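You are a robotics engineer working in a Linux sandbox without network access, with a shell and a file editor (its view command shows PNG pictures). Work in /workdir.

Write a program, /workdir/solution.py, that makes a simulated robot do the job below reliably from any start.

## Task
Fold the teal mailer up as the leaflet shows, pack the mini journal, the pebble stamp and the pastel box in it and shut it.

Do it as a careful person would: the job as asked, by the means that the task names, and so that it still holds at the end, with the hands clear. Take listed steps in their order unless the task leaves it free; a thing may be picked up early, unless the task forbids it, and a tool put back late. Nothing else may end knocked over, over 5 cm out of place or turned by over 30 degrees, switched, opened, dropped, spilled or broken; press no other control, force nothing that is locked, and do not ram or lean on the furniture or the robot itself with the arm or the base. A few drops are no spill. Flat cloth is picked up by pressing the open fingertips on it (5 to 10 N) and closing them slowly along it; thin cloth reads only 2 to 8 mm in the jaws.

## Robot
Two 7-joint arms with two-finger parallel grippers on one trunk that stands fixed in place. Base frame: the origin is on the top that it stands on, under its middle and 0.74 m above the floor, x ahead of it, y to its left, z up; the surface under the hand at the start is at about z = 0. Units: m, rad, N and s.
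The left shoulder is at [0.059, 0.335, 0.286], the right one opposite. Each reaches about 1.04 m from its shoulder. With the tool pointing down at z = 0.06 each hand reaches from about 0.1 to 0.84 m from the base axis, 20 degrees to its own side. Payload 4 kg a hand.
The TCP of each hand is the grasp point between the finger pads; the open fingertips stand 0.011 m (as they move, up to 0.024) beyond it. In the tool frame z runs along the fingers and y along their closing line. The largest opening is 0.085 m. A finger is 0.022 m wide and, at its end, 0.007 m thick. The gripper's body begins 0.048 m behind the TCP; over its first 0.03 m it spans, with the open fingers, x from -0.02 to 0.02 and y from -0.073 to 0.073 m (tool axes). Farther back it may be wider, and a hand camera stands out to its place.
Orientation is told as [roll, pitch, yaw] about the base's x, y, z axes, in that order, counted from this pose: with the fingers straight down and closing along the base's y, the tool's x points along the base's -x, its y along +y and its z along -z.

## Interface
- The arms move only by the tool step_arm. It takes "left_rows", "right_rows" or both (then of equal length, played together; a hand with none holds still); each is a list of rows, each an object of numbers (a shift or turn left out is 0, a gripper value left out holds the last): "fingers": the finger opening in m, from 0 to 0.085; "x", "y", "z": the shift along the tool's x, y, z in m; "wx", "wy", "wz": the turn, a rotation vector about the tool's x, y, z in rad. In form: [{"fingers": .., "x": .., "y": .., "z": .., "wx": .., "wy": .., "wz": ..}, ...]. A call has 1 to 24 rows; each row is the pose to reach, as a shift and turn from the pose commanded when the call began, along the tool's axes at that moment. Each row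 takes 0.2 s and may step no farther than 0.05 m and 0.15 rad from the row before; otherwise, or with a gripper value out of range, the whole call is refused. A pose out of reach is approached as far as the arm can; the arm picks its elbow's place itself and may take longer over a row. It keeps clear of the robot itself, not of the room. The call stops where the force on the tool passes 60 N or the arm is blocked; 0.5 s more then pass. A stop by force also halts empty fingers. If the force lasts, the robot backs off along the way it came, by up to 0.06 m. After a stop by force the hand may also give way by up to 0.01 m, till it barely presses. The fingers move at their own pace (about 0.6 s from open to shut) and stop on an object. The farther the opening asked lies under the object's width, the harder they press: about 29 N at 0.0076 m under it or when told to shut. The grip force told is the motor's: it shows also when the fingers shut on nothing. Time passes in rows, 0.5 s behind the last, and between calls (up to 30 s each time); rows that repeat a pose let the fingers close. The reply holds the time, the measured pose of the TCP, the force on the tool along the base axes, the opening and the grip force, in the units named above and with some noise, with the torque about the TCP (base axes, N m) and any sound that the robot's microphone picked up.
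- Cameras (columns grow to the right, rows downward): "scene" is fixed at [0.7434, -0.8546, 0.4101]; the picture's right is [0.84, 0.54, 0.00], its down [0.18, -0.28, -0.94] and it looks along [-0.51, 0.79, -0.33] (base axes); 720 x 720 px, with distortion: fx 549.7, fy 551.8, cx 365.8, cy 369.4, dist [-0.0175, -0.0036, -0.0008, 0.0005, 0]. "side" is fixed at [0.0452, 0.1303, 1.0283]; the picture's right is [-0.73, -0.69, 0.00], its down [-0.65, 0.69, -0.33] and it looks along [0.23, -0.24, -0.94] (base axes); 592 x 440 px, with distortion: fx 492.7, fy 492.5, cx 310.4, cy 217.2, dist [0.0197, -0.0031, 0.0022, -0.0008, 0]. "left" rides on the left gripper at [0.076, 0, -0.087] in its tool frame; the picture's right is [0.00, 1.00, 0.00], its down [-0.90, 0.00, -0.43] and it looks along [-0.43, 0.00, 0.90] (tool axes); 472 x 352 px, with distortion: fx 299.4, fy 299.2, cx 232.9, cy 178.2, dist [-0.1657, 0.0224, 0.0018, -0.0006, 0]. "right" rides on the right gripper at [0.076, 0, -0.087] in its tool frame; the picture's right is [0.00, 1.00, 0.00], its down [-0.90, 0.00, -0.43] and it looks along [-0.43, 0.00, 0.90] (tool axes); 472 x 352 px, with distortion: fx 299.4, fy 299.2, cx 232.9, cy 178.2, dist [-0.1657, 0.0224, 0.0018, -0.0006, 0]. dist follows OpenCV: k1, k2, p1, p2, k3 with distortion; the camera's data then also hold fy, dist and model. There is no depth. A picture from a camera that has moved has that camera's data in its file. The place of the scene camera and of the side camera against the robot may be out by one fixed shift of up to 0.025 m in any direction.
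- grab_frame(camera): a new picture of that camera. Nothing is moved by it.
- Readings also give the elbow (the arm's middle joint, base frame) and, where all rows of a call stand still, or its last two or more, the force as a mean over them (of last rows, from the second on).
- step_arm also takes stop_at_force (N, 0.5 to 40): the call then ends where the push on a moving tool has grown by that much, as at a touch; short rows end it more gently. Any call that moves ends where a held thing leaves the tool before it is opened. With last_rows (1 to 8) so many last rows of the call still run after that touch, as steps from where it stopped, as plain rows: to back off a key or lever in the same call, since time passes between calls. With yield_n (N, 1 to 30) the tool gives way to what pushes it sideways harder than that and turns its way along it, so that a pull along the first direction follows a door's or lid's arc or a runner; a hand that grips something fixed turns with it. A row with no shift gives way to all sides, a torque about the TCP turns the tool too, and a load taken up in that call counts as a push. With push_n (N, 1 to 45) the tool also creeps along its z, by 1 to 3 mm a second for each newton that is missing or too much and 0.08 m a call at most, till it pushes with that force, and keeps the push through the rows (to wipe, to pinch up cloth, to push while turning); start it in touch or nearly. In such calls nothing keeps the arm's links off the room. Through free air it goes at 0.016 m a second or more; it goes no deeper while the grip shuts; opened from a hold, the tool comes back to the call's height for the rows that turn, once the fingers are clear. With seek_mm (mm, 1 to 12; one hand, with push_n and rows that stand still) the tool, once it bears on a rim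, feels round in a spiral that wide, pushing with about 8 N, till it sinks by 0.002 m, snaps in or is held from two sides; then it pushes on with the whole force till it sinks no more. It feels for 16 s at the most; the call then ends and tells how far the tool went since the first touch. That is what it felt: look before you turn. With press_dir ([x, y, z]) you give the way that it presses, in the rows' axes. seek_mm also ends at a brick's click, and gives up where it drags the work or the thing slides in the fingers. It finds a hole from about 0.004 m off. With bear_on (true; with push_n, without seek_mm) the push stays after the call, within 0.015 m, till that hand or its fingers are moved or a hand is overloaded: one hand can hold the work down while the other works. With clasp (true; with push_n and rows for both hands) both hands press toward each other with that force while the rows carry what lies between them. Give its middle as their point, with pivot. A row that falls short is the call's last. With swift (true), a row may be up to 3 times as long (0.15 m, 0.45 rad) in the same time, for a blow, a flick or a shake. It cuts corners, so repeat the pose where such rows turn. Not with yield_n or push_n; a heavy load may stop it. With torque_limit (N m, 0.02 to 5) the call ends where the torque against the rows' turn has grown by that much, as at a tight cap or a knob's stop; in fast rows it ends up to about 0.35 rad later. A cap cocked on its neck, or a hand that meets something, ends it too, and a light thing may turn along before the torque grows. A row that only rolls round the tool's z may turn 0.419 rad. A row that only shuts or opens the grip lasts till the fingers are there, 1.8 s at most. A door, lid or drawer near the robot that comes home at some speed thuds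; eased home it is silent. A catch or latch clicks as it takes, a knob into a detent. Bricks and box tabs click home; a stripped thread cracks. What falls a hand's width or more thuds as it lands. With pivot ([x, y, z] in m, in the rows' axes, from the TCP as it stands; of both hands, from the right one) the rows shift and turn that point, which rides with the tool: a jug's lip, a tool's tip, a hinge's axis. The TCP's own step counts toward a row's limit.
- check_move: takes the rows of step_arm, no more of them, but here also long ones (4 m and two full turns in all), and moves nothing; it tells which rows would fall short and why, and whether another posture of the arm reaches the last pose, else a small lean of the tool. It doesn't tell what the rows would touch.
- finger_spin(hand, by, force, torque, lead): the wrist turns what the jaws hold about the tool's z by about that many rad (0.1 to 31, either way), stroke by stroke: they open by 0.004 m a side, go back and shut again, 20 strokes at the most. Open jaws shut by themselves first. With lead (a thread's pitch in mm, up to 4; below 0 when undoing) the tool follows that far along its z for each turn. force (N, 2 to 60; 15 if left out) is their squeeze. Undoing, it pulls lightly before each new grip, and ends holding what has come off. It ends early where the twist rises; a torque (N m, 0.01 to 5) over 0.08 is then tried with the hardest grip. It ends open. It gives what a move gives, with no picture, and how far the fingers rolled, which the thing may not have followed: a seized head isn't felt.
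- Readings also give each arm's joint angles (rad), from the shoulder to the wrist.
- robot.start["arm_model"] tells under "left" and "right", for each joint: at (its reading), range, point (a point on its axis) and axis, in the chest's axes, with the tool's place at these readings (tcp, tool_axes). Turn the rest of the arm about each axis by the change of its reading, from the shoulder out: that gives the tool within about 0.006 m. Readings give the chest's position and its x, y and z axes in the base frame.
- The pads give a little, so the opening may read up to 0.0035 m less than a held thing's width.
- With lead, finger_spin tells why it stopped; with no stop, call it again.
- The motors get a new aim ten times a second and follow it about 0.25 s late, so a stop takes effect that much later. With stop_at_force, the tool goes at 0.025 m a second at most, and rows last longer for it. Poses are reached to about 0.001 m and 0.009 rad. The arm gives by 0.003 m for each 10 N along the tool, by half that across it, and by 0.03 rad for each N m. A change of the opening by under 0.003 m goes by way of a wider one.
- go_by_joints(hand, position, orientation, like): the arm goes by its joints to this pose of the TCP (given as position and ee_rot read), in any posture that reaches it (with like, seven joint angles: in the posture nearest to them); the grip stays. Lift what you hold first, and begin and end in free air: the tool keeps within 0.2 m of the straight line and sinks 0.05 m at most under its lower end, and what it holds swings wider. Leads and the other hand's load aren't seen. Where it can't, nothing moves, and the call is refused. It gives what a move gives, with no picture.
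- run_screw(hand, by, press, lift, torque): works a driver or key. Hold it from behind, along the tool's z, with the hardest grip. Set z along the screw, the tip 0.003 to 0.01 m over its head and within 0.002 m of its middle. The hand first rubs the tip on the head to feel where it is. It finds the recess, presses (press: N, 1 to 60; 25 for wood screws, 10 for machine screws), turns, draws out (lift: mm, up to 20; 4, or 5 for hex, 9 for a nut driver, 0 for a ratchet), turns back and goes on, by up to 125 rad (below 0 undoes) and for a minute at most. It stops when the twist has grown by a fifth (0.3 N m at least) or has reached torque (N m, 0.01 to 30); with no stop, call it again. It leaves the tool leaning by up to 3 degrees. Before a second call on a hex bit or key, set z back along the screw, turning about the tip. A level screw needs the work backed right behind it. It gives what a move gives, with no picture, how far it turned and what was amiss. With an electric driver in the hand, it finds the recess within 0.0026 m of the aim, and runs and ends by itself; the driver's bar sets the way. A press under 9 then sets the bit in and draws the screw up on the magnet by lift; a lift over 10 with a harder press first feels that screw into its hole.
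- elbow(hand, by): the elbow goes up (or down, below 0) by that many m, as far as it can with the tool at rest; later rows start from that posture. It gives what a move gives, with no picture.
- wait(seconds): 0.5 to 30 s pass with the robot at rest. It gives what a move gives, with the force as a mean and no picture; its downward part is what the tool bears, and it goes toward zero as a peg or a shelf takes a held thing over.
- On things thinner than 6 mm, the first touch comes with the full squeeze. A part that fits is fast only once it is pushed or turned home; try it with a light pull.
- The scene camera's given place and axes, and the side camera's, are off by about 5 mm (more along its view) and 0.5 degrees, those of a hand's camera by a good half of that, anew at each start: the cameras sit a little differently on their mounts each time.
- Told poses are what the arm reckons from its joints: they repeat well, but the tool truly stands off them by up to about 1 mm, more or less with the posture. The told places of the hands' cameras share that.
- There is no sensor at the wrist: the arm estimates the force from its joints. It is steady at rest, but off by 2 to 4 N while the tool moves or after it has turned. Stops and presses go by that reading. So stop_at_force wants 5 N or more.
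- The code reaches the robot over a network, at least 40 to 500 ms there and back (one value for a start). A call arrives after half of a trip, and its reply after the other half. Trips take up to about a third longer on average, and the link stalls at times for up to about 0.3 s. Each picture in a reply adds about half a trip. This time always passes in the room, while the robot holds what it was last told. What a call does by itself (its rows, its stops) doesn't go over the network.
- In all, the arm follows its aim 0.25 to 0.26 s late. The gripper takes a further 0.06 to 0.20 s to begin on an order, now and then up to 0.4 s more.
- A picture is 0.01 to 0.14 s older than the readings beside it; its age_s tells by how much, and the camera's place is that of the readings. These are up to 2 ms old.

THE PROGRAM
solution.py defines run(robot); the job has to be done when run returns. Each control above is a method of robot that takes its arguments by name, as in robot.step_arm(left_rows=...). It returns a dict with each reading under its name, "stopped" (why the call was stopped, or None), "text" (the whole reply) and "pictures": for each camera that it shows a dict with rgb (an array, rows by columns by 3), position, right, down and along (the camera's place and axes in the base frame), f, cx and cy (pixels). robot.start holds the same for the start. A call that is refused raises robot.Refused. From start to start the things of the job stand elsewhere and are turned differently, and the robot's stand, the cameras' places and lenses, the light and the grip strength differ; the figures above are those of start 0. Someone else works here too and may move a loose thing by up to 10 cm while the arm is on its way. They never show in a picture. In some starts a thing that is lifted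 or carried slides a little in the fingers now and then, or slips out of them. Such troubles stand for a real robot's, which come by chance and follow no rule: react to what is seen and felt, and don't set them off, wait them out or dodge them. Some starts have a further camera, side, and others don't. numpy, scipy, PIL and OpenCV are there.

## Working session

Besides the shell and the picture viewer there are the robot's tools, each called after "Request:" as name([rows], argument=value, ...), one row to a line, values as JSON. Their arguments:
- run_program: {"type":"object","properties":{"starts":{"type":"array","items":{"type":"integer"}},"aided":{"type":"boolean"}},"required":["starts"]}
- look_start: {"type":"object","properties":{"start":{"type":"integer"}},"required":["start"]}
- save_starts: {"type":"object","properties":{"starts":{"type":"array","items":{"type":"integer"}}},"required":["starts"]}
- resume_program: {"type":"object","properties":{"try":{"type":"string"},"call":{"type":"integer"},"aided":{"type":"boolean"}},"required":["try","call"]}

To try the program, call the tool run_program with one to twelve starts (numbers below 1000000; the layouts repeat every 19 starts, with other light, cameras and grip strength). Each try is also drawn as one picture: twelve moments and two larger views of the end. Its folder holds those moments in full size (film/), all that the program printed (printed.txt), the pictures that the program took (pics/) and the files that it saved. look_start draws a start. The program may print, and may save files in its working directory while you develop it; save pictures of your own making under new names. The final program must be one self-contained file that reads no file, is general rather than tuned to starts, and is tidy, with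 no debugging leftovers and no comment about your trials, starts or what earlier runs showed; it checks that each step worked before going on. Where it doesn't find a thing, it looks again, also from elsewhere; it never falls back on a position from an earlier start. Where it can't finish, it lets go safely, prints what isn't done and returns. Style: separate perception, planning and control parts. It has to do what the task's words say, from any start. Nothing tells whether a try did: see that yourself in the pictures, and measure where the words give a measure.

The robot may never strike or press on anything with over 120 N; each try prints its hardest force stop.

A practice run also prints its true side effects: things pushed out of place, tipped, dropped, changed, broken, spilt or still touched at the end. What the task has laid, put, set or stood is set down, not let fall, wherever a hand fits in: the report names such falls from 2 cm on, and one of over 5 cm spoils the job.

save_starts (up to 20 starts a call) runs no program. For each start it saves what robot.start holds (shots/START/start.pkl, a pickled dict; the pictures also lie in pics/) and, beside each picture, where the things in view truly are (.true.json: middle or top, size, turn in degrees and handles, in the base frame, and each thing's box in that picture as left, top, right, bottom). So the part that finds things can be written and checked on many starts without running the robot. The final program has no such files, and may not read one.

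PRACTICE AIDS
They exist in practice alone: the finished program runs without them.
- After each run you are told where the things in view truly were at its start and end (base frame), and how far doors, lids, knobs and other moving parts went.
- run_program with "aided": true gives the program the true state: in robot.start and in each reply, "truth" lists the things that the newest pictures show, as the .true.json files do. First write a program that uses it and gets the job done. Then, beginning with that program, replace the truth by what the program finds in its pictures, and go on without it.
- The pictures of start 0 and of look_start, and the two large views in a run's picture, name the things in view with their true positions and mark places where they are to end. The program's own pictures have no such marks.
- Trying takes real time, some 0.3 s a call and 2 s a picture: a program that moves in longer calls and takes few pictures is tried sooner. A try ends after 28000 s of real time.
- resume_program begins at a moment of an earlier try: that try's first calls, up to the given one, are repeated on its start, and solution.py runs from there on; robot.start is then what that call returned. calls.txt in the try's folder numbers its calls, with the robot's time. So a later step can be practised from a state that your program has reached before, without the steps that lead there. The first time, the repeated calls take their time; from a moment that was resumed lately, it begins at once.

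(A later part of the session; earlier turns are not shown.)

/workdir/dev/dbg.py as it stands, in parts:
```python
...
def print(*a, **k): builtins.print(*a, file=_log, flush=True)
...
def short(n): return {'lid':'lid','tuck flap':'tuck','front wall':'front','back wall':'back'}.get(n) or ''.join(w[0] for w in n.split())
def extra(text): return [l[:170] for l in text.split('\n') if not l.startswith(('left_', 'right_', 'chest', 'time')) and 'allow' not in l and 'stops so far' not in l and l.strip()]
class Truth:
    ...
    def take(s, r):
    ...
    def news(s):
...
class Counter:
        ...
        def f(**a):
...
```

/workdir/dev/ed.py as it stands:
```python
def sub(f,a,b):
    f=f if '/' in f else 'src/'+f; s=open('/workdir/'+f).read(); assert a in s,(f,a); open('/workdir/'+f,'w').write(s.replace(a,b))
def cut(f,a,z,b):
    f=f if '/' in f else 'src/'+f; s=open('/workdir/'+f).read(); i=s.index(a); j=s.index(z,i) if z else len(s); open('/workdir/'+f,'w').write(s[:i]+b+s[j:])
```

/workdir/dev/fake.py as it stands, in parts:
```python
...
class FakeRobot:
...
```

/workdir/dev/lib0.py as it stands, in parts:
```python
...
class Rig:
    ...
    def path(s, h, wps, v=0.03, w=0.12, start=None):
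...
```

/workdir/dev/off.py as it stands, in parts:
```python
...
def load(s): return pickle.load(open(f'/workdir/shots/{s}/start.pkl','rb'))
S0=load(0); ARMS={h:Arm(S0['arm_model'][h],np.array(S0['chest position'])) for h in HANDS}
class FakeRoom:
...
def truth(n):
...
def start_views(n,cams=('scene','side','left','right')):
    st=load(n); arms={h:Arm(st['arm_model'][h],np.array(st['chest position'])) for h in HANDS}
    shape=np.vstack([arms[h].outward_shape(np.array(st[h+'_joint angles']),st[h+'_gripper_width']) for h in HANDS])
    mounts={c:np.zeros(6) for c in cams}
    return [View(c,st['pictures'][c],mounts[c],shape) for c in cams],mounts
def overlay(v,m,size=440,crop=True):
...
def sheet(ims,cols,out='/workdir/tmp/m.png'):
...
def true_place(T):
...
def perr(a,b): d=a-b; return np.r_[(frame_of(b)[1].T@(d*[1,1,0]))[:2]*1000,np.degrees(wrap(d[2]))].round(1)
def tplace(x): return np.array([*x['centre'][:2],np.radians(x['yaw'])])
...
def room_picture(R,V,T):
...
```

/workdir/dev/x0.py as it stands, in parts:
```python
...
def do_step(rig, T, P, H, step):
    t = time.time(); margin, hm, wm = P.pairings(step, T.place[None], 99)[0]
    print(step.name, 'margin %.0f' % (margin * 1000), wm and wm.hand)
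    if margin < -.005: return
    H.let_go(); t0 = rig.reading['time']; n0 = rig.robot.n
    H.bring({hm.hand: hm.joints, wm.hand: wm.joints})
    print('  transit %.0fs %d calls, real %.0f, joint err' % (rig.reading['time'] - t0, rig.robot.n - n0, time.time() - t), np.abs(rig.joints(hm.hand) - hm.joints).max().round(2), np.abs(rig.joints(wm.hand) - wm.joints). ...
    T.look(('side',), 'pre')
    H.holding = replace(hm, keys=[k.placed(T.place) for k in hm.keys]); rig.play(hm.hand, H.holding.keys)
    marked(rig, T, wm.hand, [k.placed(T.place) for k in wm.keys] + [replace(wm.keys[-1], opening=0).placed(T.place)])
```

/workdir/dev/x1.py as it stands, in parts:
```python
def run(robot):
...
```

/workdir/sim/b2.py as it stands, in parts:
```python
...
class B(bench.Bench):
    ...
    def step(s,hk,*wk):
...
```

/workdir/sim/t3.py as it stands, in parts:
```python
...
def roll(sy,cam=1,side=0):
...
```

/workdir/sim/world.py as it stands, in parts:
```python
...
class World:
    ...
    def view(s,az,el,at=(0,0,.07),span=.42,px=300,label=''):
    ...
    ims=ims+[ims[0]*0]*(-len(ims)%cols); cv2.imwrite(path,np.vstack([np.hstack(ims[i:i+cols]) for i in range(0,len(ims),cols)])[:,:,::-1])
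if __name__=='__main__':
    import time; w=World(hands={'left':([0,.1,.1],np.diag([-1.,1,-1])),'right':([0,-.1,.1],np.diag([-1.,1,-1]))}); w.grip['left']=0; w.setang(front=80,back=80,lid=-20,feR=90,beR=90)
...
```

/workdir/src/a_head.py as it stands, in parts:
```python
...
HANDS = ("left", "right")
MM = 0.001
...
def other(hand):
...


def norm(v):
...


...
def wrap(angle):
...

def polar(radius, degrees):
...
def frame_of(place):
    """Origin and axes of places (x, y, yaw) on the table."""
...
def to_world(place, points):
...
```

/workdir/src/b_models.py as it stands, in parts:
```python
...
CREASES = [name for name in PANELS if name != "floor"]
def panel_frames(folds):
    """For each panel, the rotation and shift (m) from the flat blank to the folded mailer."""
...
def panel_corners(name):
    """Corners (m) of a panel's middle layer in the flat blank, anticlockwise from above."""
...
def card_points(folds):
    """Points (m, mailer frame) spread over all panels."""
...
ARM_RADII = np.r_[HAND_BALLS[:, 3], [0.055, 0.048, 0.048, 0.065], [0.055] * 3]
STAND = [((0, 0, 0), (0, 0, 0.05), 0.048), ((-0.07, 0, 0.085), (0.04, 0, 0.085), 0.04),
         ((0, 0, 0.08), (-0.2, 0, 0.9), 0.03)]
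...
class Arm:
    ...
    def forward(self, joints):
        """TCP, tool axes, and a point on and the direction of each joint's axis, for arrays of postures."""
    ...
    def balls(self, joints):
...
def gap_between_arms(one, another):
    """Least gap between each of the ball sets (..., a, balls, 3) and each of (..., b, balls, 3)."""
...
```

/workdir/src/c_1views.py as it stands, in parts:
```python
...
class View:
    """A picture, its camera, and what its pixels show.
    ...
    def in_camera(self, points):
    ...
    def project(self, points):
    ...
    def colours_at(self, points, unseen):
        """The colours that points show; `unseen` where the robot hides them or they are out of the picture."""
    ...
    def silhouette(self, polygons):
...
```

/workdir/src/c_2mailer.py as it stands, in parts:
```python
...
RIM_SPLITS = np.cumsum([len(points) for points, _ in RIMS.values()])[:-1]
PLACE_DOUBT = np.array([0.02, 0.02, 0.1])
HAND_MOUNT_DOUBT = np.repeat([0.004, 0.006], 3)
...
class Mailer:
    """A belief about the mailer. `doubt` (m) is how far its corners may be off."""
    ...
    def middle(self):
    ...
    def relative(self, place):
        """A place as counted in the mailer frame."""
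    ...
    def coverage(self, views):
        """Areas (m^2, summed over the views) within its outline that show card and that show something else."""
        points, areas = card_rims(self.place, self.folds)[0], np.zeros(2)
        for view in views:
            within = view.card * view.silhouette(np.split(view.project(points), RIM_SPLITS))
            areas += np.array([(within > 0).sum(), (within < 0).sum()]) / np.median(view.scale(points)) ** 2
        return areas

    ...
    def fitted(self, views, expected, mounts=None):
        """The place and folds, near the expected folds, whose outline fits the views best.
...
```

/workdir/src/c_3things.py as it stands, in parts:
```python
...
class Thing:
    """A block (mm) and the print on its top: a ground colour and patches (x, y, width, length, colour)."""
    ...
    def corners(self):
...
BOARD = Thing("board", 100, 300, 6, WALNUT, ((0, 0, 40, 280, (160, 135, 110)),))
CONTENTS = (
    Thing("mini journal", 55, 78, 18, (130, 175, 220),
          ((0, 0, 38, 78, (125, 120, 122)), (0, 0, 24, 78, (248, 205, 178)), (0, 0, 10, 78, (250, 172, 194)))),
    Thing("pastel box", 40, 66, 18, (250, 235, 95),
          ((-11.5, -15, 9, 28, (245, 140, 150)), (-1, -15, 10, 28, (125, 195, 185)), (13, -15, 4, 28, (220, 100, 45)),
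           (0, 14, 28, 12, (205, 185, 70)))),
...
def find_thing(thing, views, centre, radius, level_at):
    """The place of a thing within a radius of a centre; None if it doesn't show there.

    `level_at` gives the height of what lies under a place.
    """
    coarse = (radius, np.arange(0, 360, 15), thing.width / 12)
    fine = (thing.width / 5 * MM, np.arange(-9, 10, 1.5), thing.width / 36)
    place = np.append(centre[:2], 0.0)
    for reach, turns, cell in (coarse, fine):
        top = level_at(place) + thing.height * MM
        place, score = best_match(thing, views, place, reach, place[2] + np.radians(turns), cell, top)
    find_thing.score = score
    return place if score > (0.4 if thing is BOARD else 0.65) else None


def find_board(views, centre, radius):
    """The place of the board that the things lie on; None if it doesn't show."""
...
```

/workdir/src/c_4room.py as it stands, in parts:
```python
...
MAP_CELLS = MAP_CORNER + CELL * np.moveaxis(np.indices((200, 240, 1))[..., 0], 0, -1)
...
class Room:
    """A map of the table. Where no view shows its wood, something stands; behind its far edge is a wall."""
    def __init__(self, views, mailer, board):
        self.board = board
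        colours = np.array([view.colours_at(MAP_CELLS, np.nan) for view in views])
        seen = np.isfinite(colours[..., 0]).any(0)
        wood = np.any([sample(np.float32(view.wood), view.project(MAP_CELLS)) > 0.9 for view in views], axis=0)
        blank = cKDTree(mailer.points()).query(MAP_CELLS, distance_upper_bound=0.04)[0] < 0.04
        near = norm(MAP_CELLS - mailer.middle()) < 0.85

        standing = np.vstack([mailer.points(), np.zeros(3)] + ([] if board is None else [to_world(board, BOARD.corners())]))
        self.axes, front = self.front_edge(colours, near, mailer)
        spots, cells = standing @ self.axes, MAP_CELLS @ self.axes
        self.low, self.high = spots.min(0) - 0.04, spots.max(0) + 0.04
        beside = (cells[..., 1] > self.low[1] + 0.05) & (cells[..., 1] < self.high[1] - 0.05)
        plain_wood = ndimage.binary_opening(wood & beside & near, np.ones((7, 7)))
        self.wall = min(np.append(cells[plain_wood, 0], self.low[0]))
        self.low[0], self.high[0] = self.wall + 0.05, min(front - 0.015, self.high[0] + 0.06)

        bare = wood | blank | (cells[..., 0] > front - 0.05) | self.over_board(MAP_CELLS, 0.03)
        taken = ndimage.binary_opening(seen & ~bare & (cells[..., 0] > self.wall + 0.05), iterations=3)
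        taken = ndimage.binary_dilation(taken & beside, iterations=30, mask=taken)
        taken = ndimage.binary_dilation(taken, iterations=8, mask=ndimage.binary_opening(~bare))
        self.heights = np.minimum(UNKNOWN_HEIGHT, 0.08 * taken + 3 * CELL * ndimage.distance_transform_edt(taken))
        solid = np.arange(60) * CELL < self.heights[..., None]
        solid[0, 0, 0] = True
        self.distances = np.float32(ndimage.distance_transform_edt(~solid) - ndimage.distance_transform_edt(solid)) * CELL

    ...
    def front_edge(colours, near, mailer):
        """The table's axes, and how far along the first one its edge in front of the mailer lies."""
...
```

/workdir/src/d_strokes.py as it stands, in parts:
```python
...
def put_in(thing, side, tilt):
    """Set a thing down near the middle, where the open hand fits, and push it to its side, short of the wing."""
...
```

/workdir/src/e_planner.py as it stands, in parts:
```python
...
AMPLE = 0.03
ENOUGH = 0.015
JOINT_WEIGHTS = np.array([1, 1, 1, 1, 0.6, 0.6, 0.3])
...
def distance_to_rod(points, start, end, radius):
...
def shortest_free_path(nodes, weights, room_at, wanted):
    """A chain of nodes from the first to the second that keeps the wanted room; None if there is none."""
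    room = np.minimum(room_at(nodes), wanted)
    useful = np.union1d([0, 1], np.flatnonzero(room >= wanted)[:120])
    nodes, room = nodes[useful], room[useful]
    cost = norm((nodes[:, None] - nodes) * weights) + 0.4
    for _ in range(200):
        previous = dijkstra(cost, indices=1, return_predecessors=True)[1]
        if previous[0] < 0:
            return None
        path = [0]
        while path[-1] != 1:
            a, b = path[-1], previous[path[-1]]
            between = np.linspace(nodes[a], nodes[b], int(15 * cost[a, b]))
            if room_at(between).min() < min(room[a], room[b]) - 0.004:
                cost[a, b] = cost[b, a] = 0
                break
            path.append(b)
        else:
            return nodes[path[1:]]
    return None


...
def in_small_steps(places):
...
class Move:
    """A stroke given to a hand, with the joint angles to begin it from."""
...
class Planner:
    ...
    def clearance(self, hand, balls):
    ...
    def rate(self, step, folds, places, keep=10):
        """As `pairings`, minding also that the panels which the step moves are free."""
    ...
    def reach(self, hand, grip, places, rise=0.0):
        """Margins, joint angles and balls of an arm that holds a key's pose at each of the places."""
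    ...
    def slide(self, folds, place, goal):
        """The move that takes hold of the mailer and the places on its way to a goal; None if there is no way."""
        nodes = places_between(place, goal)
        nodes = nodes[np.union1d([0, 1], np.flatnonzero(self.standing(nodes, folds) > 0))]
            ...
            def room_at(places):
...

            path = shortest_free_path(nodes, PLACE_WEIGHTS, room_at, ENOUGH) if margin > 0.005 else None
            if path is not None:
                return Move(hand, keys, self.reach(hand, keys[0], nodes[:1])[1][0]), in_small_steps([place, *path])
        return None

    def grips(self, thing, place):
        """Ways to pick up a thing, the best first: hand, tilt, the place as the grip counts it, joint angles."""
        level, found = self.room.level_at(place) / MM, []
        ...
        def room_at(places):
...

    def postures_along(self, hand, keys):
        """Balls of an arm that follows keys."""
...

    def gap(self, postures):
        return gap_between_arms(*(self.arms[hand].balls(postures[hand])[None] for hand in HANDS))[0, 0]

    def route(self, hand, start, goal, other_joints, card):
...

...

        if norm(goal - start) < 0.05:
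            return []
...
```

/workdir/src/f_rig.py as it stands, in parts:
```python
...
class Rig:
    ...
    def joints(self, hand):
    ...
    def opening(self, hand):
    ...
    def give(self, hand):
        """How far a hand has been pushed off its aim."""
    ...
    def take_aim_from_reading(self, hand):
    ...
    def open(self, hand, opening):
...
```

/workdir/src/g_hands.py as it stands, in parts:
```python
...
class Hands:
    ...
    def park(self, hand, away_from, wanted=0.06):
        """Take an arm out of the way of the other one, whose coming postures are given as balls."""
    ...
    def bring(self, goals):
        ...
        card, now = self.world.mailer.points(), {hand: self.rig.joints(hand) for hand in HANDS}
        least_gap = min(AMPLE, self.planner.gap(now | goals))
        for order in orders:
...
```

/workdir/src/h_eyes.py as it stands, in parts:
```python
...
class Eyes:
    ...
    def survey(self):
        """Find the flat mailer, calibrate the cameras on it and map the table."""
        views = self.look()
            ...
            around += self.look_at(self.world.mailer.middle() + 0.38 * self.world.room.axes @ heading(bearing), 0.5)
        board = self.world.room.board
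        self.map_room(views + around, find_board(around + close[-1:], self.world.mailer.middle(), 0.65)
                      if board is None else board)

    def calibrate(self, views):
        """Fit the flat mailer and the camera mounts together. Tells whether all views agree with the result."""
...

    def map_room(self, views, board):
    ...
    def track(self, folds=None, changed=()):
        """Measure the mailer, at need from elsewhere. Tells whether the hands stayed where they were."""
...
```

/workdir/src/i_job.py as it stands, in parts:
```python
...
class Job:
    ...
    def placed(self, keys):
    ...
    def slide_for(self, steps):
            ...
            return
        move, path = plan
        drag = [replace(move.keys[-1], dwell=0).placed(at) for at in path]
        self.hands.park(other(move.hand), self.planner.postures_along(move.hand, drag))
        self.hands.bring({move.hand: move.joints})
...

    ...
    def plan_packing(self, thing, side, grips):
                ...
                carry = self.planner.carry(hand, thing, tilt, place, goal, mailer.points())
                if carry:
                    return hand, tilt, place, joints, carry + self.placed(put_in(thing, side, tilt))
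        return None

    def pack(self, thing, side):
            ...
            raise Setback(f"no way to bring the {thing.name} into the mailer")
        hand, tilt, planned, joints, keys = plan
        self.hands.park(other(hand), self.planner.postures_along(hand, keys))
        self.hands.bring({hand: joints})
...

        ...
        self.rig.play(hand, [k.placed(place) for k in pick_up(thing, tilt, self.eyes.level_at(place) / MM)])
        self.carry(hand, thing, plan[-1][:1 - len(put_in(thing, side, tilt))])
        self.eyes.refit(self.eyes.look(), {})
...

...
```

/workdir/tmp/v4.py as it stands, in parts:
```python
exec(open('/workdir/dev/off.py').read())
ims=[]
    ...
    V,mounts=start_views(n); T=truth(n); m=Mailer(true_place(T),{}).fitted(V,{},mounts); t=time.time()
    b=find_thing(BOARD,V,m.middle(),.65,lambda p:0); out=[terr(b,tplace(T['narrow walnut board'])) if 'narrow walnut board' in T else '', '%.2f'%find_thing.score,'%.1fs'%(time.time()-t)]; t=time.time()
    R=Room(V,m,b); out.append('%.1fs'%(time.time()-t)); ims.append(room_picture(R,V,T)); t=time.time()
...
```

```bash
cd /workdir && cat > dev/rooms.py <<'E'
exec(open('/workdir/dev/off.py').read())
out={}; ims=[]
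for n in range(19):
    V,mounts=start_views(n); T=truth(n); m=Mailer(true_place(T),{}).fitted(V,{},mounts)
    b=find_thing(BOARD,V,tplace(T['pebble stamp']),.1,lambda p:0); R=Room(V,m,b); ims.append(room_picture(R,V,T))
    col=np.array([v.colours_at(MAP_CELLS,np.nan) for v in V]); ax,front=R.front_edge(col,norm(MAP_CELLS-m.middle())<.85,m)
    lab,k=ndimage.label(R.heights>0); c=(MAP_CELLS@ax)[lab==1+np.argmax(np.bincount(lab.ravel())[1:])]
    leaf=tplace(T['leaflet']) if 'leaflet' in T else np.r_[(ax@[np.percentile(c[:,0],95)-.1,np.median(c[:,1]),0])[:2],np.arctan2(ax[1,0],ax[0,0])+np.pi/2]
    out[n]=dict(ax=ax,front=front,board=b,leaf=leaf,place=true_place(T),things={t.name:tplace(T[t.name]) for t in CONTENTS}); print(n,'%.2f %.2f'%(front-R.wall,front-(m.place*[1,1,0])@ax[:,0]),end=' | ')
pickle.dump(out,open('/workdir/dev/rooms.pkl','wb')); sheet([cv2.resize(i,None,fx=.75,fy=.75) for i in ims],5)
E
python3 dev/rooms.py
cat > dev/synth.py <<'E'
"""whole job with a kinematic robot and drawn pictures"""
exec(open('/workdir/dev/off.py').read())
ROOMS=pickle.load(open('/workdir/dev/rooms.pkl','rb')); RAYS={}
class Synth(FakeRobot):
    def __init__(s,n,side=True,push=None):
        FakeRobot.__init__(s,n); r=s.room=ROOMS[n]; s.place=r['place'].copy(); s.folds={}; s.things={t:[r['things'][t.name].copy(),.006] for t in CONTENTS}
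        if push is not None: s.place+=push
        s.cams=s.start['pictures']; s.held={}; s.sliding=False; s.watch=Synth.see; s.worst={}; s.tag=''
        if not side: del s.cams['side']
        s.end=max((to_world(r['board'],BOARD.corners())@r['ax'])[:,1])+.1
    def see(s,kind):
        B={h:s.arms[h].balls(s.q[h]) for h in HANDS}; o,R=frame_of(s.room['leaf'])
        def note(k,v):
            if v<s.worst.get(k,(9,))[0]: s.worst[k]=(v,s.tag)
        note('arms',gap_between_arms(B['left'][None],B['right'][None])[0,0])
        for h in HANDS:
            b=B[h]; q=np.abs((b-o)@R); note('leaf',(np.minimum(norm(np.maximum(q-[.21,.09,.1],0)),norm(np.maximum(q-[.21,.04,.265],0)))-ARM_RADII).min())
            note('wall',(b@s.room['ax'][:,0]-s.room['front']+.77-ARM_RADII).min()); note('stand',min((distance_to_rod(b,*r)-ARM_RADII).min() for r in STAND))
            if kind=='swing': note('card',(cKDTree(to_world(s.place,card_points(s.folds))).query(b)[0]-ARM_RADII).min())
            p,T=s.cmd[h]; hp=np.array([*(p+.02*T[:,2])[:2],np.arctan2(T[1,1],T[0,1])]); z=(p+.02*T[:,2])[2]
            def rel(pl): return (pl-hp)@frame_of(hp)[1]
            def absol(r): return hp+frame_of(hp)[1]@r
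            if h in s.held:
                t,r,dz=s.held[h]
                if t=='box':
                    if s.g[h]>.004: del s.held[h]
                    else: s.place=absol(r); s.carry_along()
                elif s.g[h]>t.width*MM:
                    del s.held[h]; q=Mailer(s.place,{}).relative(s.things[t][0]); s.things[t][1]=.003
                    if .012<abs(q[1])<.03: q[1]=np.sign(q[1])*(76-t.width/2)*MM
                    s.things[t].append(q); s.carry_along()
                else: s.things[t]=[absol(r),z+dz]
            elif s.sliding and s.g[h]<.001 and z<.04: s.held[h]=('box',rel(s.place),0)
            else:
                for t,x in s.things.items():
                    if norm(x[0][:2]-hp[:2])<.008 and z<.025 and t.width-16<s.g[h]/MM<t.width: s.held[h]=(t,rel(x[0]),x[1]-z)
    def carry_along(s):
        for x in s.things.values():
            if len(x)>2: x[0]=s.place+frame_of(s.place)[1]@x[2]
    def reply(s,*a):
        r=FakeRobot.reply(s,*a)
        for h,(t,_,_) in s.held.items(): r[h+'_gripper_width']=.003 if t=='box' else t.width*MM
        return r
    def grab_frame(s,camera):
        p=dict(s.cams[camera]); H,W=p['rgb'].shape[:2]; s.t+=.3
        if camera in HANDS:
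            tcp,T=s.cmd[camera]; c,n=polar(1,25.5); p.update(position=tcp+T@HAND_CAMERA,right=T[:,1],down=T@[-c,0,-n],along=T@[-n,0,c])
        v=View.__new__(View); v.position=np.array(p['position']); v.axes=np.array([p[k] for k in('right','down','along')]); v.mount=np.zeros(6); v.focal=np.array([p['f'],p['fy']]); v.centre=np.array([p['cx'],p['cy']]); v.distortion=np.array(p['dist'],float)
        k=(camera,p['f'])
        if k not in RAYS: g=np.dstack(np.meshgrid(np.arange(.5,W,2),np.arange(.5,H,2))); u=cv2.undistortPoints(((g-v.centre)/v.focal).reshape(-1,1,2),np.eye(3),v.distortion)[:,0]; RAYS[k]=np.c_[u,np.ones(len(u))].reshape(H//2,W//2,3)
        ax=s.room['ax']; d=RAYS[k]@v.axes@ax; q=v.position@ax+d*(v.position[2]/np.maximum(-d[...,2:],.02)); im=np.empty(q.shape,np.uint8); im[:]=(180,150,125)
        im[(q[...,0]<s.room['front'])&(q[...,1]<s.end)]=PINE; im[(q[...,0]<s.room['front']-.75)|(d[...,2]>-.1)]=(205,195,182); im=cv2.resize(im,(W,H))
        def poly(P,col):
            P=np.vstack([np.linspace(a,b,8)[:-1] for a,b in zip(P,np.roll(P,-1,0))])
            if (v.in_camera(P)[:,2]>.01).all(): cv2.fillPoly(im,[np.int32(v.project(P)*16)],[int(x) for x in col],cv2.LINE_8,4)
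        o,R=frame_of(s.room['leaf']); f=R[:,1]*np.sign(R[:,1]@ax[:,0]); poly(np.array([o+a*.21*R[:,0]+y*f+z*Z for a,y,z in((1,.095,0),(-1,.095,0),(-1,-.06,.265),(1,-.06,.265))]),(225,220,210))
        poly(to_world(s.room['board'],BOARD.corners())+.006*Z,WALNUT)
        for name,(A,sh) in panel_frames(s.folds).items():
            P=to_world(s.place,panel_corners(name)@A.T+sh); nn=frame_of(s.place)[1]@A[:,2]; poly(P+.0015*nn*np.sign(nn@(v.position-P[0])),(65,145,145))
        for t,x in s.things.items():
            for a,b,w,l,col in((0,0,t.width,t.length,t.colour),*t.patches): poly(to_world(x[0],Thing('',w,l,0,0).corners()+np.array([a,b,t.height])*MM)+x[1]*Z,col)
        p['rgb']=cv2.GaussianBlur(im,(0,0),.7); return {'pictures':{camera:p},'stopped':None,'text':''}
def trial(n,side=True,push=None):
    R=Synth(n,side,push); t=time.time(); log=[]; global Job,print; J0=Job
    class J(J0):
        def __init__(s,r):
            J0.__init__(s,r); R.job=s; f=s.eyes.shows_fold
            def g(step): R.folds|=step.leaves; s.rig.heard+='click click'; return f(step)
            s.eyes.shows_fold=g
        def fold(s,steps):
            R.tag=steps[0].name
            if not log: log.append('survey %.0fs %s'%(R.t,perr(s.world.mailer.place,R.place)))
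            J0.fold(s,steps); log.append('.')
        def pack(s,*a): R.tag='pack'; J0.pack(s,*a); log.append('P')
        def slide_for(s,*a):
            p=R.place.copy(); R.sliding=True
            try: J0.slide_for(s,*a)
            finally: R.sliding=False; log.append('[%.2f %d]'%(norm((R.place-p)[:2]),np.degrees(wrap(R.place[2]-p[2]))))
    Job=J; import builtins; print=lambda *a:log.append('<%s>'%' '.join(map(str,a)))
    try: run(R)
    finally: Job=J0; print=builtins.print; print(n,''.join(log),'sim %.0fs cpu %.0fs'%(R.t,time.time()-t),{k:(round(v*1000),g) for k,(v,g) in R.worst.items() if v<.005},flush=True)
    return R
if __name__=='__main__':
    cv2.setNumThreads(1)
    for n in map(int,sys.argv[1:]): trial(n%19,n<19)
E
export OMP_NUM_THREADS=1 OPENBLAS_NUM_THREADS=1; timeout 500 python3 dev/synth.py 14
```

```text
0 0.79 0.20 | 1 0.80 0.16 | 2 0.80 0.13 | 3 0.75 0.12 | 4 0.80 0.22 | 5 0.79 0.17 | 6 0.80 0.21 | 7 0.80 0.13 | 8 0.79 0.12 | 9 0.77 0.22 | 10 0.80 0.14 | 11 0.80 0.12 | 12 0.79 0.12 | 13 0.80 0.18 | 14 0.80 0.13 | Traceback (most recent call last):
  File "/workdir/dev/rooms.py", line 7, in <module>
    lab,k=ndimage.label(R.heights>0); c=(MAP_CELLS@ax)[lab==1+np.argmax(np.bincount(lab.ravel())[1:])]
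                                                              ~~~~~~~~~^^^^^^^^^^^^^^^^^^^^^^^^^^^^^^
    return _wrapfunc(a, 'argmax', axis=axis, out=out, **kwds)
    return bound(*args, **kwds)
ValueError: attempt to get argmax of an empty sequence
Traceback (most recent call last):
  File "/workdir/dev/synth.py", line 3, in <module>
    ROOMS=pickle.load(open('/workdir/dev/rooms.pkl','rb')); RAYS={}
                      ~~~~^^^^^^^^^^^^^^^^^^^^^^^^^^^^^^^
FileNotFoundError: [Errno 2] No such file or directory: '/workdir/dev/rooms.pkl'
```

```bash
cd /workdir && export OMP_NUM_THREADS=1 OPENBLAS_NUM_THREADS=1; python3 - <<'E'
exec(open('dev/ed.py').read())
sub('c_4room.py','ndimage.binary_opening(seen & ~bare & (cells[..., 0] > self.wall + 0.05), iterations=3)','ndimage.binary_opening(seen & ~bare, iterations=3) & (cells[..., 0] > self.wall + 0.02)')
sub('dev/rooms.py',"c=(MAP_CELLS@ax)[lab==1+np.argmax(np.bincount(lab.ravel())[1:])]","c=(MAP_CELLS@ax)[lab==1+np.argmax(np.bincount(lab.ravel())[1:])] if k else np.array([[front-.55,m.place[1]]])")
sub('dev/synth.py',"+.77-ARM","+.8-ARM"); sub('dev/synth.py',"['front']-.75","['front']-.8")
E
python3 dev/rooms.py; timeout 400 python3 dev/synth.py 14
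```

```text
0 0.79 0.20 | 1 0.80 0.16 | 2 0.80 0.13 | 3 0.75 0.12 | 4 0.80 0.22 | 5 0.79 0.17 | 6 0.80 0.21 | 7 0.80 0.13 | 8 0.79 0.12 | 9 0.77 0.22 | 10 0.80 0.14 | 11 0.80 0.12 | 12 0.79 0.12 | 13 0.80 0.18 | 14 0.80 0.13 | 15 0.62 0.13 | 16 0.79 0.17 | 17 0.80 0.16 | 18 0.77 0.16 | 14 survey 90s [-0. -0. -0.]....................P<Attempt 1 failed: the mailer doesn't show as it should>P<Attempt 1 failed: the mailer doesn't show as it should>P<Attempt 1 failed: the mailer doesn't show as it should><Attempt 2 failed: the mailer doesn't show as it should><Attempt 3 failed: the mailer doesn't show as it should><Attempt 4 failed: the mailer doesn't show as it should><Attempt 5 failed: the mailer doesn't show as it should><Stopped (too many failed attempts). Not done: shut it.> sim 1242s cpu 260s {'card': (-2, 'fold the left lid wing')}
```

View /workdir/tmp/m.png

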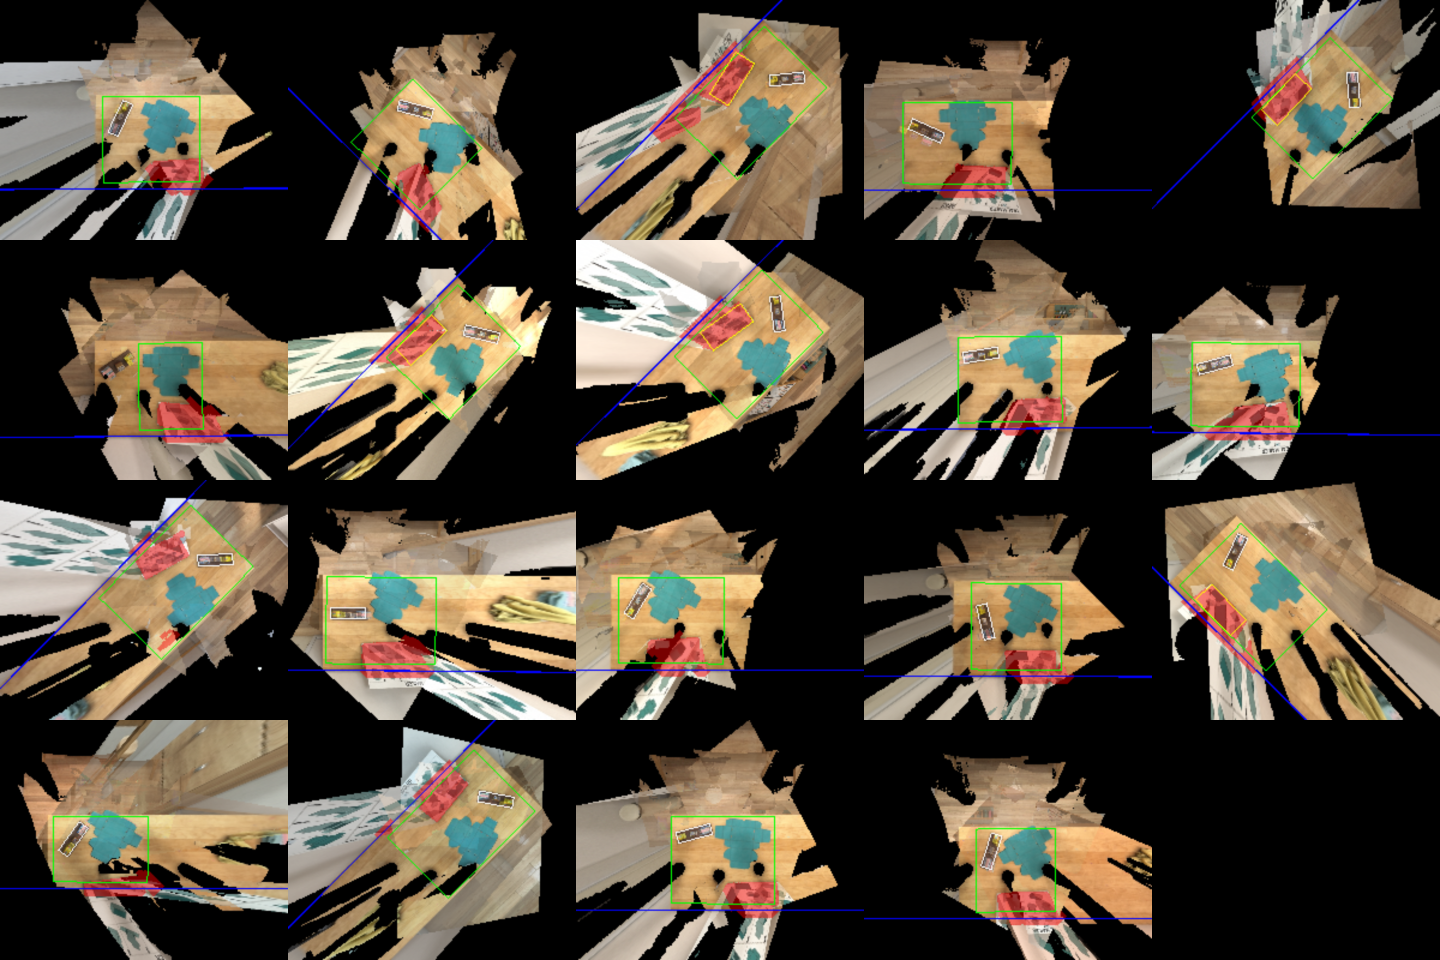

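```bash
cd /workdir && export OMP_NUM_THREADS=1 OPENBLAS_NUM_THREADS=1; df -h . | tail -1; python3 - <<'E'
exec(open('dev/ed.py').read())
sub('c_2mailer.py','''            within = view.card * view.silhouette(np.split(view.project(points), RIM_SPLITS))
''','''            within = view.card * view.silhouette(np.split(view.project(points), RIM_SPLITS))
            cv2.fillConvexPoly(within, cv2.convexHull(np.int32(view.project(to_world(self.place, STOWAGE)))), 0)
''')
sub('c_2mailer.py','PLACE_DOUBT =','STOWAGE = np.array(list(itertools.product((-50, 45), (-82, 82), (3, 24)))) * MM\nPLACE_DOUBT =')
sub('c_3things.py','0.4 if thing is BOARD','0.3 if thing is BOARD')
cut('h_eyes.py','        board = self.world.room.board\n','    def calibrate','''        board = find_board(around[:2] + self.look(*self.fixed), self.world.mailer.middle(), 0.65)
        self.map_room(views + around, board)

''')
E
cat > dev/rec.py <<'E'

# ---- dev only: record, compare with the truth
RESCUE = True
class Rec:
    f = None; k = 0; tag = 'survey'; batch = 0
    @classmethod
    def new(c, tag):
        if c.f: c.f.close()
        c.tag = tag; c.f = open('rec%02d.pkl' % c.k, 'wb'); c.k += 1
def perr(a, b): d = a - b; return np.r_[(frame_of(b)[1].T @ (d * [1, 1, 0]))[:2] * 1000, np.degrees(wrap(d[2]))].round(1)
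class Rig(Rig):
    def __init__(s, robot):
        super().__init__(Counter(robot)); s.T = Truth(s); s.aided = bool(robot.start.get('truth')); Rec.new('survey'); pickle.dump({k: s.robot.start[k] for k in ('arm_model', 'chest position')}, Rec.f)
    def picture(s, camera):
        r = s.robot.grab_frame(camera=camera); s.T.take(r); p = r['pictures'][camera]; w = s.job.world
        pickle.dump(dict(tag=Rec.tag, batch=Rec.batch, call=s.robot.n, camera=camera, pic={k: v for k, v in p.items() if k != 'rgb'}, jpg=cv2.imencode('.jpg', np.ascontiguousarray(p['rgb']), [cv2.IMWRITE_JPEG_QUALITY, 88, cv2.IMWRITE_JPEG_SAMPLING_FACTOR, cv2.IMWRITE_JPEG_SAMPLING_FACTOR_444])[1],
            q={h: s.joints(h) for h in HANDS}, w={h: s.opening(h) for h in HANDS}, place=s.T.place, folds=dict(s.T.folds), expected=dict(w.expected), belief=w.mailer and (w.mailer.place, w.mailer.folds), mount=s.job.eyes.mounts[camera].copy(), things={k: v for k, v in s.T.things.items() if not k.startswith('teal')}), Rec.f); Rec.f.flush()
        return p
    def play(s, hand, keys, **o):
        part = []; out = False
        for i, k in enumerate(keys):
            part.append(replace(k, mark=None))
            if k.mark in MARKS or i == len(keys) - 1:
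                n = len(s.heard)
                try: out = super().play(hand, part, **o)
                finally:
                    ex = extra(s.heard[n:].replace('time:', '\ntime:')); part = []
                    if k.mark in MARKS or ex:
                        R = frame_of(s.job.world.mailer.place)[1] if s.job.world.mailer else np.eye(3)
                        print('   .%s' % k.mark, 'give', (R.T @ s.give(hand) * 1000).round().astype(int), 'w%.0f' % (s.opening(hand) * 1000), *ex)
                if k.mark in ('low', 'open', 'push') and s.aided: s.job.eyes.look('scene', hand); print('    ', s.job.items())
        return out
MARKS = ('in', 'lift', 'shut', 'press', 'low', 'open', 'push', 'pinch')
class Eyes(Eyes):
    def look(s, *c): Rec.batch += 1; return super().look(*c)
    def compare(s, tag):
        T = s.rig.T; m = s.world.mailer
        if not s.rig.aided: return print('  ', tag, 'd%.1f' % (m.doubt * 1000), 'at %.0f %.0f %.1f' % (*m.place[:2] * 1000, np.degrees(m.place[2])))
        e = perr(m.place, T.place)
        print('  ', tag, e, 'd%.1f' % (m.doubt * 1000), *['%s:%.0f/%.0f' % (short(k), m.folds[k], v) for k, v in T.folds.items() if abs(m.folds.get(k, 0) - v) > 10], '|', T.news())
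        if RESCUE and (norm(e[:2]) > 3.5 or abs(e[2]) > 2): print('   RESCUE'); s.world.mailer = Mailer(m.place + wrap(T.place - m.place), dict(T.folds), m.doubt)
    def refit(s, views, folds, changed=()):
        ok = super().refit(views, folds, changed); c = s.world.mailer.coverage(views); s.compare('fit%s %.2f' % ('' if ok else ' BAD', c[1] / (c[0] + 1e-9))); return ok or (RESCUE and s.rig.aided)
    def calibrate(s, views):
        ok = super().calibrate(views); print('calibrate', ok, len(views), s.rig.aided and perr(s.world.mailer.place, s.rig.T.place), {k[:2]: (v * 1000).round(1) for k, v in s.mounts.items()}); return ok
    def shows_fold(s, step):
        ok = super().shows_fold(step); c, a = next(iter(step.leaves.items())); T = s.rig.T
        print('   VERDICT', ok, '%.0f' % s.world.mailer.folds[c], 'true', T.folds.get(c))
        if s.rig.aided and ok != (T.folds.get(c, 0) >= a - step.shortfall):
            print('   MISMATCH')
            if RESCUE: s.world.mailer.folds = dict(T.folds); return not ok
        return ok
_find_thing = find_thing
def find_thing(thing, views, *a):
    p = _find_thing(thing, views, *a); x = JOB.rig.T.things.get(thing.name if thing is not BOARD else 'narrow walnut board'); e = p
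    if x and p is not None: e = perr(p, np.array([*x['centre'][:2], np.radians(x['yaw'])])); e[2] = (e[2] + 90) % 180 - 90
    print('   find', thing.name, [v.camera for v in views], '%.2f' % find_thing.score, e); return p
class Job(Job):
    def __init__(s, robot):
        global JOB
        JOB = s; robot = Counter(robot); robot.start['pictures'] = robot.start['pictures'] if 'scene' in robot.start['pictures'] else {'scene': 0}; super().__init__(robot); s.rig.job = s
    def head(s, tag): Rec.new(tag); print('## %s  call %d t%.0f real %.0f' % (tag, s.rig.robot.n, s.rig.reading['time'], time.time() - T0))
    def items(s):
        T = s.rig.T; out = []
        for t in CONTENTS:
            x = T.things.get(t.name)
            if x: e = perr(np.array([*x['centre'][:2], np.radians(x['yaw'])]), T.place); out.append('%s %.0f %.0f z%.0f yaw%.0f tilt%s' % (t.name[:3], e[0], e[1], x['foot_top_z'][0] * 1000, e[2] % 180 - 90, x.get('tilt')))
        return '; '.join(out)
    def fold(s, steps):
        s.head(steps[0].name); m = s.rate(steps[0]); print('   margin %.0f' % (m[0] * 1000), m[2] and m[2].hand); super().fold(steps)
    def slide_for(s, steps):
        p = s.world.mailer.place; print('   SLIDE from', p); super().slide_for(steps); print('   SLID to', s.world.mailer.place, 'margin %.0f' % (1000 * s.rate(steps[0])[0]), 't%.0f' % s.rig.reading['time'])
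    def pack(s, thing, side):
        s.head('pack ' + thing.name)
        try: super().pack(thing, side)
        finally: print('    ', s.items())
_run = run
def run(robot):
    try: _run(robot); JOB.head('end'); JOB.eyes.look('scene'); JOB.rig.aided and print(JOB.rig.T.news(), JOB.items())
    except Exception: print(traceback.format_exc()[-900:])
E
(timeout 570 python3 dev/synth.py 0 1 2 3 > tmp/o1 2>&1 &) ; timeout 570 python3 dev/synth.py 28 30 31 35 > tmp/o2 2>&1; sleep 5; cat tmp/o1 tmp/o2
```

```text
/dev/vda        252G  1.9G   80G   3% /
0 survey 112s [-0.  0.  0.].......[0.09 17].............PPP.<The mailer is folded, packed and shut.> sim 932s cpu 91s {'arms': (-19, ''), 'card': (-4, 'fold the tuck flap')}
9 survey 119s [-0. -0. -0.]..[0.14 -21]......[0.01 15].........[0.07 -2]...PPP.<The mailer is folded, packed and shut.> sim 974s cpu 84s {'arms': (1, ''), 'card': (-15, 'fold the left lid wing')}
11 survey 92s [-0.1  0.   0. ].[0.12 29]...................PPP.<The mailer is folded, packed and shut.> sim 887s cpu 80s {'card': (-12, 'fold the left lid wing')}
12 survey 93s [-0.1  0.   0. ]...[0.16 34].................PPP.<The mailer is folded, packed and shut.> sim 885s cpu 77s {'card': (-13, 'fold the left lid wing')}
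16 survey 88s [0. 0. 0.]....[0.07 -41].....[0.14 1]...........<Attempt 1 failed: the right hand: out of reach>PPP.<The mailer is folded, packed and shut.> sim 976s cpu 84s {'arms': (-40, ''), 'card': (-13, 'fold the left lid wing')}
```

```bash
cd /workdir && export OMP_NUM_THREADS=1 OPENBLAS_NUM_THREADS=1; python3 - <<'E'
exec(open('dev/ed.py').read())
sub('dev/synth.py',"s.worst[k]=(v,s.tag)","s.worst[k]=(v,'%s/%s/%.0f'%(s.tag,kind,s.t))")
sub('dev/synth.py',"            s.eyes.shows_fold=g\n","""            s.eyes.shows_fold=g
            if QUICK:
                def refit(*a): s.world.mailer=Mailer(R.place.copy(),{c:R.folds.get(c,0) for c in CREASES},0); return True
                sv=s.eyes.survey; fn='/workdir/tmp/room%d.pkl'%n
                def survey():
                    if not os.path.exists(fn): sv(); pickle.dump((s.world.room.__dict__,R.q),open(fn,'wb'))
                    d,R.q=pickle.load(open(fn,'rb')); room=Room.__new__(Room); room.__dict__=d; s.world.room=s.planner.room=room; refit()
                    R.cmd={h:R.arms[h].forward(R.q[h])[:2] for h in HANDS}; s.rig.note(R.reply()); [s.rig.take_aim_from_reading(h) for h in HANDS]
                    s.eyes.refit=refit; s.eyes.look=lambda *a:[]; globals()['find_thing']=lambda t,*a:R.things[t][0].copy()
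                s.eyes.survey=survey; globals()['find_thing']=FIND
""")
sub('dev/synth.py',"ROOMS=pickle","import os; QUICK=os.environ.get('QUICK'); FIND=find_thing\nROOMS=pickle")
E
export QUICK=1; (timeout 500 python3 dev/synth.py 0 2 3 4 5 6 7 8 9 > tmp/o1 2>&1 &) ; timeout 500 python3 dev/synth.py 29 30 31 32 33 34 35 36 37 > tmp/o2 2>&1; sleep 25; cat tmp/o1 tmp/o2 | sed 's/<The mailer is folded, packed and shut.>/OK/'
```

```text
0 survey 112s [0. 0. 0.].......[0.11 16].............PPP.OK sim 826s cpu 64s {'arms': (-19, '/swing/26'), 'card': (-4, 'fold the tuck fl1 survey 90s [-0.1 -0.  -0. ]..[0.14 18]..[0.09 -33].[0.00 0]<Attempt 1 failed: no room to fold the right front ear>[0.00 0]<Attempt 2 failed: no room to fold the right front ear>[0.44 1]..[0.32 56]..........[0.25 -56].[0.23 58]..PPP.<The mailer is folded, packed and shut.> sim 1099s cpu 458s {'stand': (-4, 'raise the back wall'), 'card': (-3, 'fold the left lid wing')}
k it, shut it.> sim 695s cpu 106s {'arms': (-28, '/swing/22')}
3 survey 91s [0. 0. 0.].[0.08 8]...................PPP.OK sim 818s cpu 65s {'card': (-15, 'fold the left lid wing/swing/604')}
4 survey 106s [0. 0. 0.][0.00 0].[0.07 39].....[0.21 51]...[0.25 -107].........[0.05 22]..PPP[0.05 0].OK sim 957s cpu 72s {'leaf': (-7, 'prise the tuck flap/row/133'), 'card': (-5, 'fold the left lid wing/swing/712')}
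5 survey 90s [0. 0. 0.][0.00 0]<Attempt 1 failed: no room to prise the front wall>[0.00 0]<Attempt 2 failed: no room to prise the front wall>[0.00 0]<Attempt 3 failed: no room to prise the front wall>[0.00 0]<Attempt 4 failed: no room to prise the front wall>[0.00 0]<Attempt 5 failed: no room to prise the front wall><Stopped (too many failed attempts). Not done: fold it up, pack it, shut it.> sim 90s cpu 37s {}
6 survey 101s [0. 0. 0.].[0.09 40].....[0.22 52]...[0.16 34]........[0.06 9]...PPP.OK sim 939s cpu 57s {'wall': (4, '/swing/93'), 'card': (-3, 'fold the left lid wing/swing/715')}
7 survey 82s [0. 0. 0.]..[0.03 -20]....[0.05 -30]...[0.13 0].........[0.10 30]..PPP.OK sim 923s cpu 54s {'arms': (-31, '/swing/22'), 'card': (-9, 'fold the left lid wing/swing/703')}
10 survey 83s [0. 0. 0.].[0.09 -51].......[0.06 52].....[0.13 -13].......PPP[0.03 -3].OK sim 915s cpu 69s {'arms': (-19, '/swing/24'), 'leaf': (3, 'fold the left lid wing/row/670'), 'card': (-13, 'fold the left lid wing/swing/666')}
11 survey 92s [0. 0. 0.].[0.09 32]...................PPP.OK sim 823s cpu 60s {'card': (-13, 'fold the left lid wing/swing/599')}
12 survey 93s [0. 0. 0.]...[0.15 34].................PPP.OK sim 812s cpu 62s {'card': (-14, 'fold the left lid wing/swing/594')}
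13 survey 113s [0. 0. 0.].[0.10 17].......[0.02 8].........[0.05 -6]...PPP.OK sim 870s cpu 73s {'arms': (-14, '/swing/26'), 'card': (-6, 'fold the left lid wing/swing/650')}
14 survey 90s [0. 0. 0.]....................PPP.OK sim 830s cpu 39s {'card': (-2, 'fold the left lid wing/swing/585')}
15 survey 84s [0. 0. 0.].[0.08 14].......[0.04 15]............PPP.OK sim 831s cpu 43s {'card': (-5, 'fold the left lid wing/swing/607')}
16 survey 88s [0. 0. 0.]....[0.12 -33].........[0.07 -6].......PPP.OK sim 891s cpu 45s {'arms': (-40, '/swing/24'), 'card': (-12, 'fold the left lid wing/swing/641')}
17 survey 112s [0. 0. 0.]......[0.05 40]..............PPP.OK sim 878s cpu 43s {'arms': (-25, '/swing/100'), 'card': (-3, 'fold the left lid wing/swing/675')}
18 survey 106s [0. 0. 0.].[0.08 57]....[0.08 -93]....[0.05 15]........[0.11 -37].[0.09 29]..PPP.OK sim 913s cpu 49s {'card': (-5, 'fold the tuck flap/swing/728')}
```

```bash
cd /workdir && export OMP_NUM_THREADS=1 OPENBLAS_NUM_THREADS=1; python3 - <<'E'
exec(open('dev/ed.py').read())
sub('g_hands.py',"least_gap = min(AMPLE, self.planner.gap(now | goals))","least_gap = min(AMPLE, self.planner.gap(goals)) if len(goals) == 2 else AMPLE")
cut('e_planner.py','    def postures_along','    def gap(','''    def rehearse(self, move):
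        """The balls of an arm at each key of a move; None if it would meet a limit or an obstacle."""
        arm, postures = self.arms[move.hand], [move.joints]
        for k in move.keys:
            postures.append(arm.track(postures[-1], k.tcp + 0.02 * Z, k.tool))
            if postures[-1] is None or np.minimum(arm.high - postures[-1], postures[-1] - arm.low).min() < 0.05:
                return None
        balls = arm.balls(np.array(postures))
        return balls if self.clearance(move.hand, balls).min() > -0.003 else None

''')
sub('e_planner.py','''            if path is not None:
                return Move(hand, keys, self.reach(hand, keys[0], nodes[:1])[1][0]), in_small_steps([place, *path])
''','''            if path is not None:
                move, path = Move(hand, keys, self.reach(hand, keys[0], nodes[:1])[1][0]), in_small_steps([place, *path])
                balls = self.rehearse(replace(move, keys=[keys[-1].placed(at) for at in path]))
                if balls is not None:
                    return move, path, balls
''')
sub('e_planner.py','''"""The move that takes hold of the mailer and the places on its way to a goal; None if there is no way."""''','''"""A move that takes hold of the mailer, its places and the arm's balls on the way to a goal, or None."""''')
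sub('i_job.py','''        move, path = plan
''','''        move, path, balls = plan
''')
sub('i_job.py','self.planner.postures_along(move.hand, drag)','balls')
sub('i_job.py','''                if carry:
                    return hand, tilt, place, joints, carry + self.placed(put_in(thing, side, tilt))
''','''                balls = carry and self.planner.rehearse(Move(hand, carry + self.placed(put_in(thing, side, tilt)), joints))
                if balls is not None:
                    return (hand, tilt, place, joints), carry, balls
''')
sub('i_job.py','''        hand, tilt, planned, joints, keys = plan
        self.hands.park(other(hand), self.planner.postures_along(hand, keys))''','''        (hand, tilt, planned, joints), _, balls = plan
        self.hands.park(other(hand), balls)''')
sub('i_job.py','plan[-1][:1 - len(put_in(thing, side, tilt))]','plan[1]')
cut('e_planner.py','        if norm(goal - start) < 0.05:',None,'''        def way_up(joints):
            """Postures straight above one, and the number of the first that is in the open."""
            chain, (tcp, tool) = [joints], arm.forward(joints)[:2]
            for rise in (0.05, 0.1, 0.17, 0.25):
                if (joints := arm.track(chain[-1], tcp + rise * Z, tool)) is not None:
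                    chain.append(joints)
            room = room_at(np.array(chain))
            return chain, np.argmax((room > ENOUGH) & (np.minimum.accumulate(room) > room[0] - 0.008))

        if norm(goal - start) < 0.05:
            return []
        (leaving, out), (arriving, down) = way_up(start), way_up(goal)
        nodes = np.array([leaving[out], arriving[down]] + leaving[out + 1:] + arriving[down + 1:])
        chance = np.random.default_rng()
        ends = nodes[chance.integers(len(nodes), size=(2, 400))]
        spread = ends[0] + chance.random((400, 1)) * (ends[1] - ends[0]) + chance.normal(0, 0.3, (400, 7))
        nodes = np.vstack([nodes, np.clip(spread, arm.low + 0.1, arm.high - 0.1)])
        for wanted in (AMPLE, AMPLE / 3):
            path = shortest_free_path(nodes, JOINT_WEIGHTS, room_at, wanted)
            if path is not None:
                return leaving[1:out + 1] + list(path) + arriving[:down][::-1]
        return None


''')
sub('e_planner.py','int(15 * cost[a, b])','int(25 * cost[a, b])')
E
python3 dev/rooms.py >/dev/null; rm tmp/room{2,5}.pkl
export QUICK=1; (timeout 400 python3 dev/synth.py 2 5 0 3 4 6 7 8 9 > tmp/o1 2>&1 &) ; timeout 400 python3 dev/synth.py 29 30 31 32 33 34 35 36 37 > tmp/o2 2>&1; while pgrep -f synth.py >/dev/null; do sleep 2; [ $((++k)) -gt 70 ] && break; done; cat tmp/o1 tmp/o2 | sed 's/<The mailer is folded, packed and shut.>/OK/;s/survey [^]]*]//'
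```

```text
2 .[0.14 -43].......[0.08 -114].........[0.08 -31]...PPP.OK sim 925s cpu 53s {'card': (-3, 'fold the left lid wing/swing/707')}
5 .[0.08 -6]...................PPP.OK sim 876s cpu 50s {'card': (-3, 'fold the left lid wing/swing/639')}
0 .......[0.08 14].............PPP.OK sim 725s cpu 13s {'card': (-3, 'fold the left lid wing/swing/512')}
3 .[0.16 -2].......[0.08 11]............PPP.OK sim 761s cpu 17s {'card': (-14, 'fold the left lid wing/swing/541')}
4 [0.00 0]<Attempt 1 failed: no free way for the hands>[0.00 0]<Attempt 2 failed: no free way for the hands>[0.00 0]<Attempt 3 failed: no free way for the hands>[0.00 0]<Attempt 4 failed: no free way for the hands>[0.00 0]<Attempt 5 failed: no free way for the hands><Stopped (too many failed attempts). Not done: fold it up, pack it, shut it.> sim 0s cpu 96s {}
6 <Attempt 1 failed: no free way for the hands><Attempt 2 failed: no free way for the hands><Attempt 3 failed: no free way for the hands>.[0.09 35].....[0.21 50]...[0.19 42]........[0.08 -19]...PPP.OK sim 846s cpu 55s {'card': (-5, 'fold the tuck flap/swing/649')}
10 .[0.11 -38].......[0.11 15]..........[0.14 34]..PPP.OK sim 807s cpu 18s {'card': (-14, 'fold the left lid wing/swing/599')}
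11 .[0.08 29]...................PPP.OK sim 732s cpu 16s {'card': (-13, 'fold the left lid wing/swing/509')}
12 ...[0.14 35].................PPP.OK sim 729s cpu 13s {'card': (-14, 'fold the left lid wing/swing/507')}
13 .[0.11 15]...................<Attempt 1 failed: no way to bring the mini journal into the mailer>PPP.OK sim 770s cpu 21s {'card': (-3, 'fold the left lid wing/swing/525')}
14 ....................PPP.OK sim 751s cpu 16s {'card': (-2, 'fold the left lid wing/swing/499')}
15 .[0.08 18].......[0.05 13]............PPP.OK sim 749s cpu 19s {'leaf': (-2, 'prise the tuck flap/row/57'), 'card': (-12, 'fold the left lid wing/swing/525')}
16 ....[0.08 -35].....[0.14 -9]...........PPP.OK sim 841s cpu 25s {'leaf': (-11, 'fold the left lid wing/swing/562'), 'wall': (-21, 'roll the left inner wall/row/386'), 'card': (-15, 'fold the left lid wing/swing/577')}
17 ......[0.08 2]..............PPP.OK sim 739s cpu 12s {'card': (-3, 'fold the left lid wing/swing/520')}
18 .[0.04 59]....[0.07 96]..............[0.14 -5].PPP.OK sim 848s cpu 23s {'card': (-15, 'fold the left lid wing/swing/582')}
```

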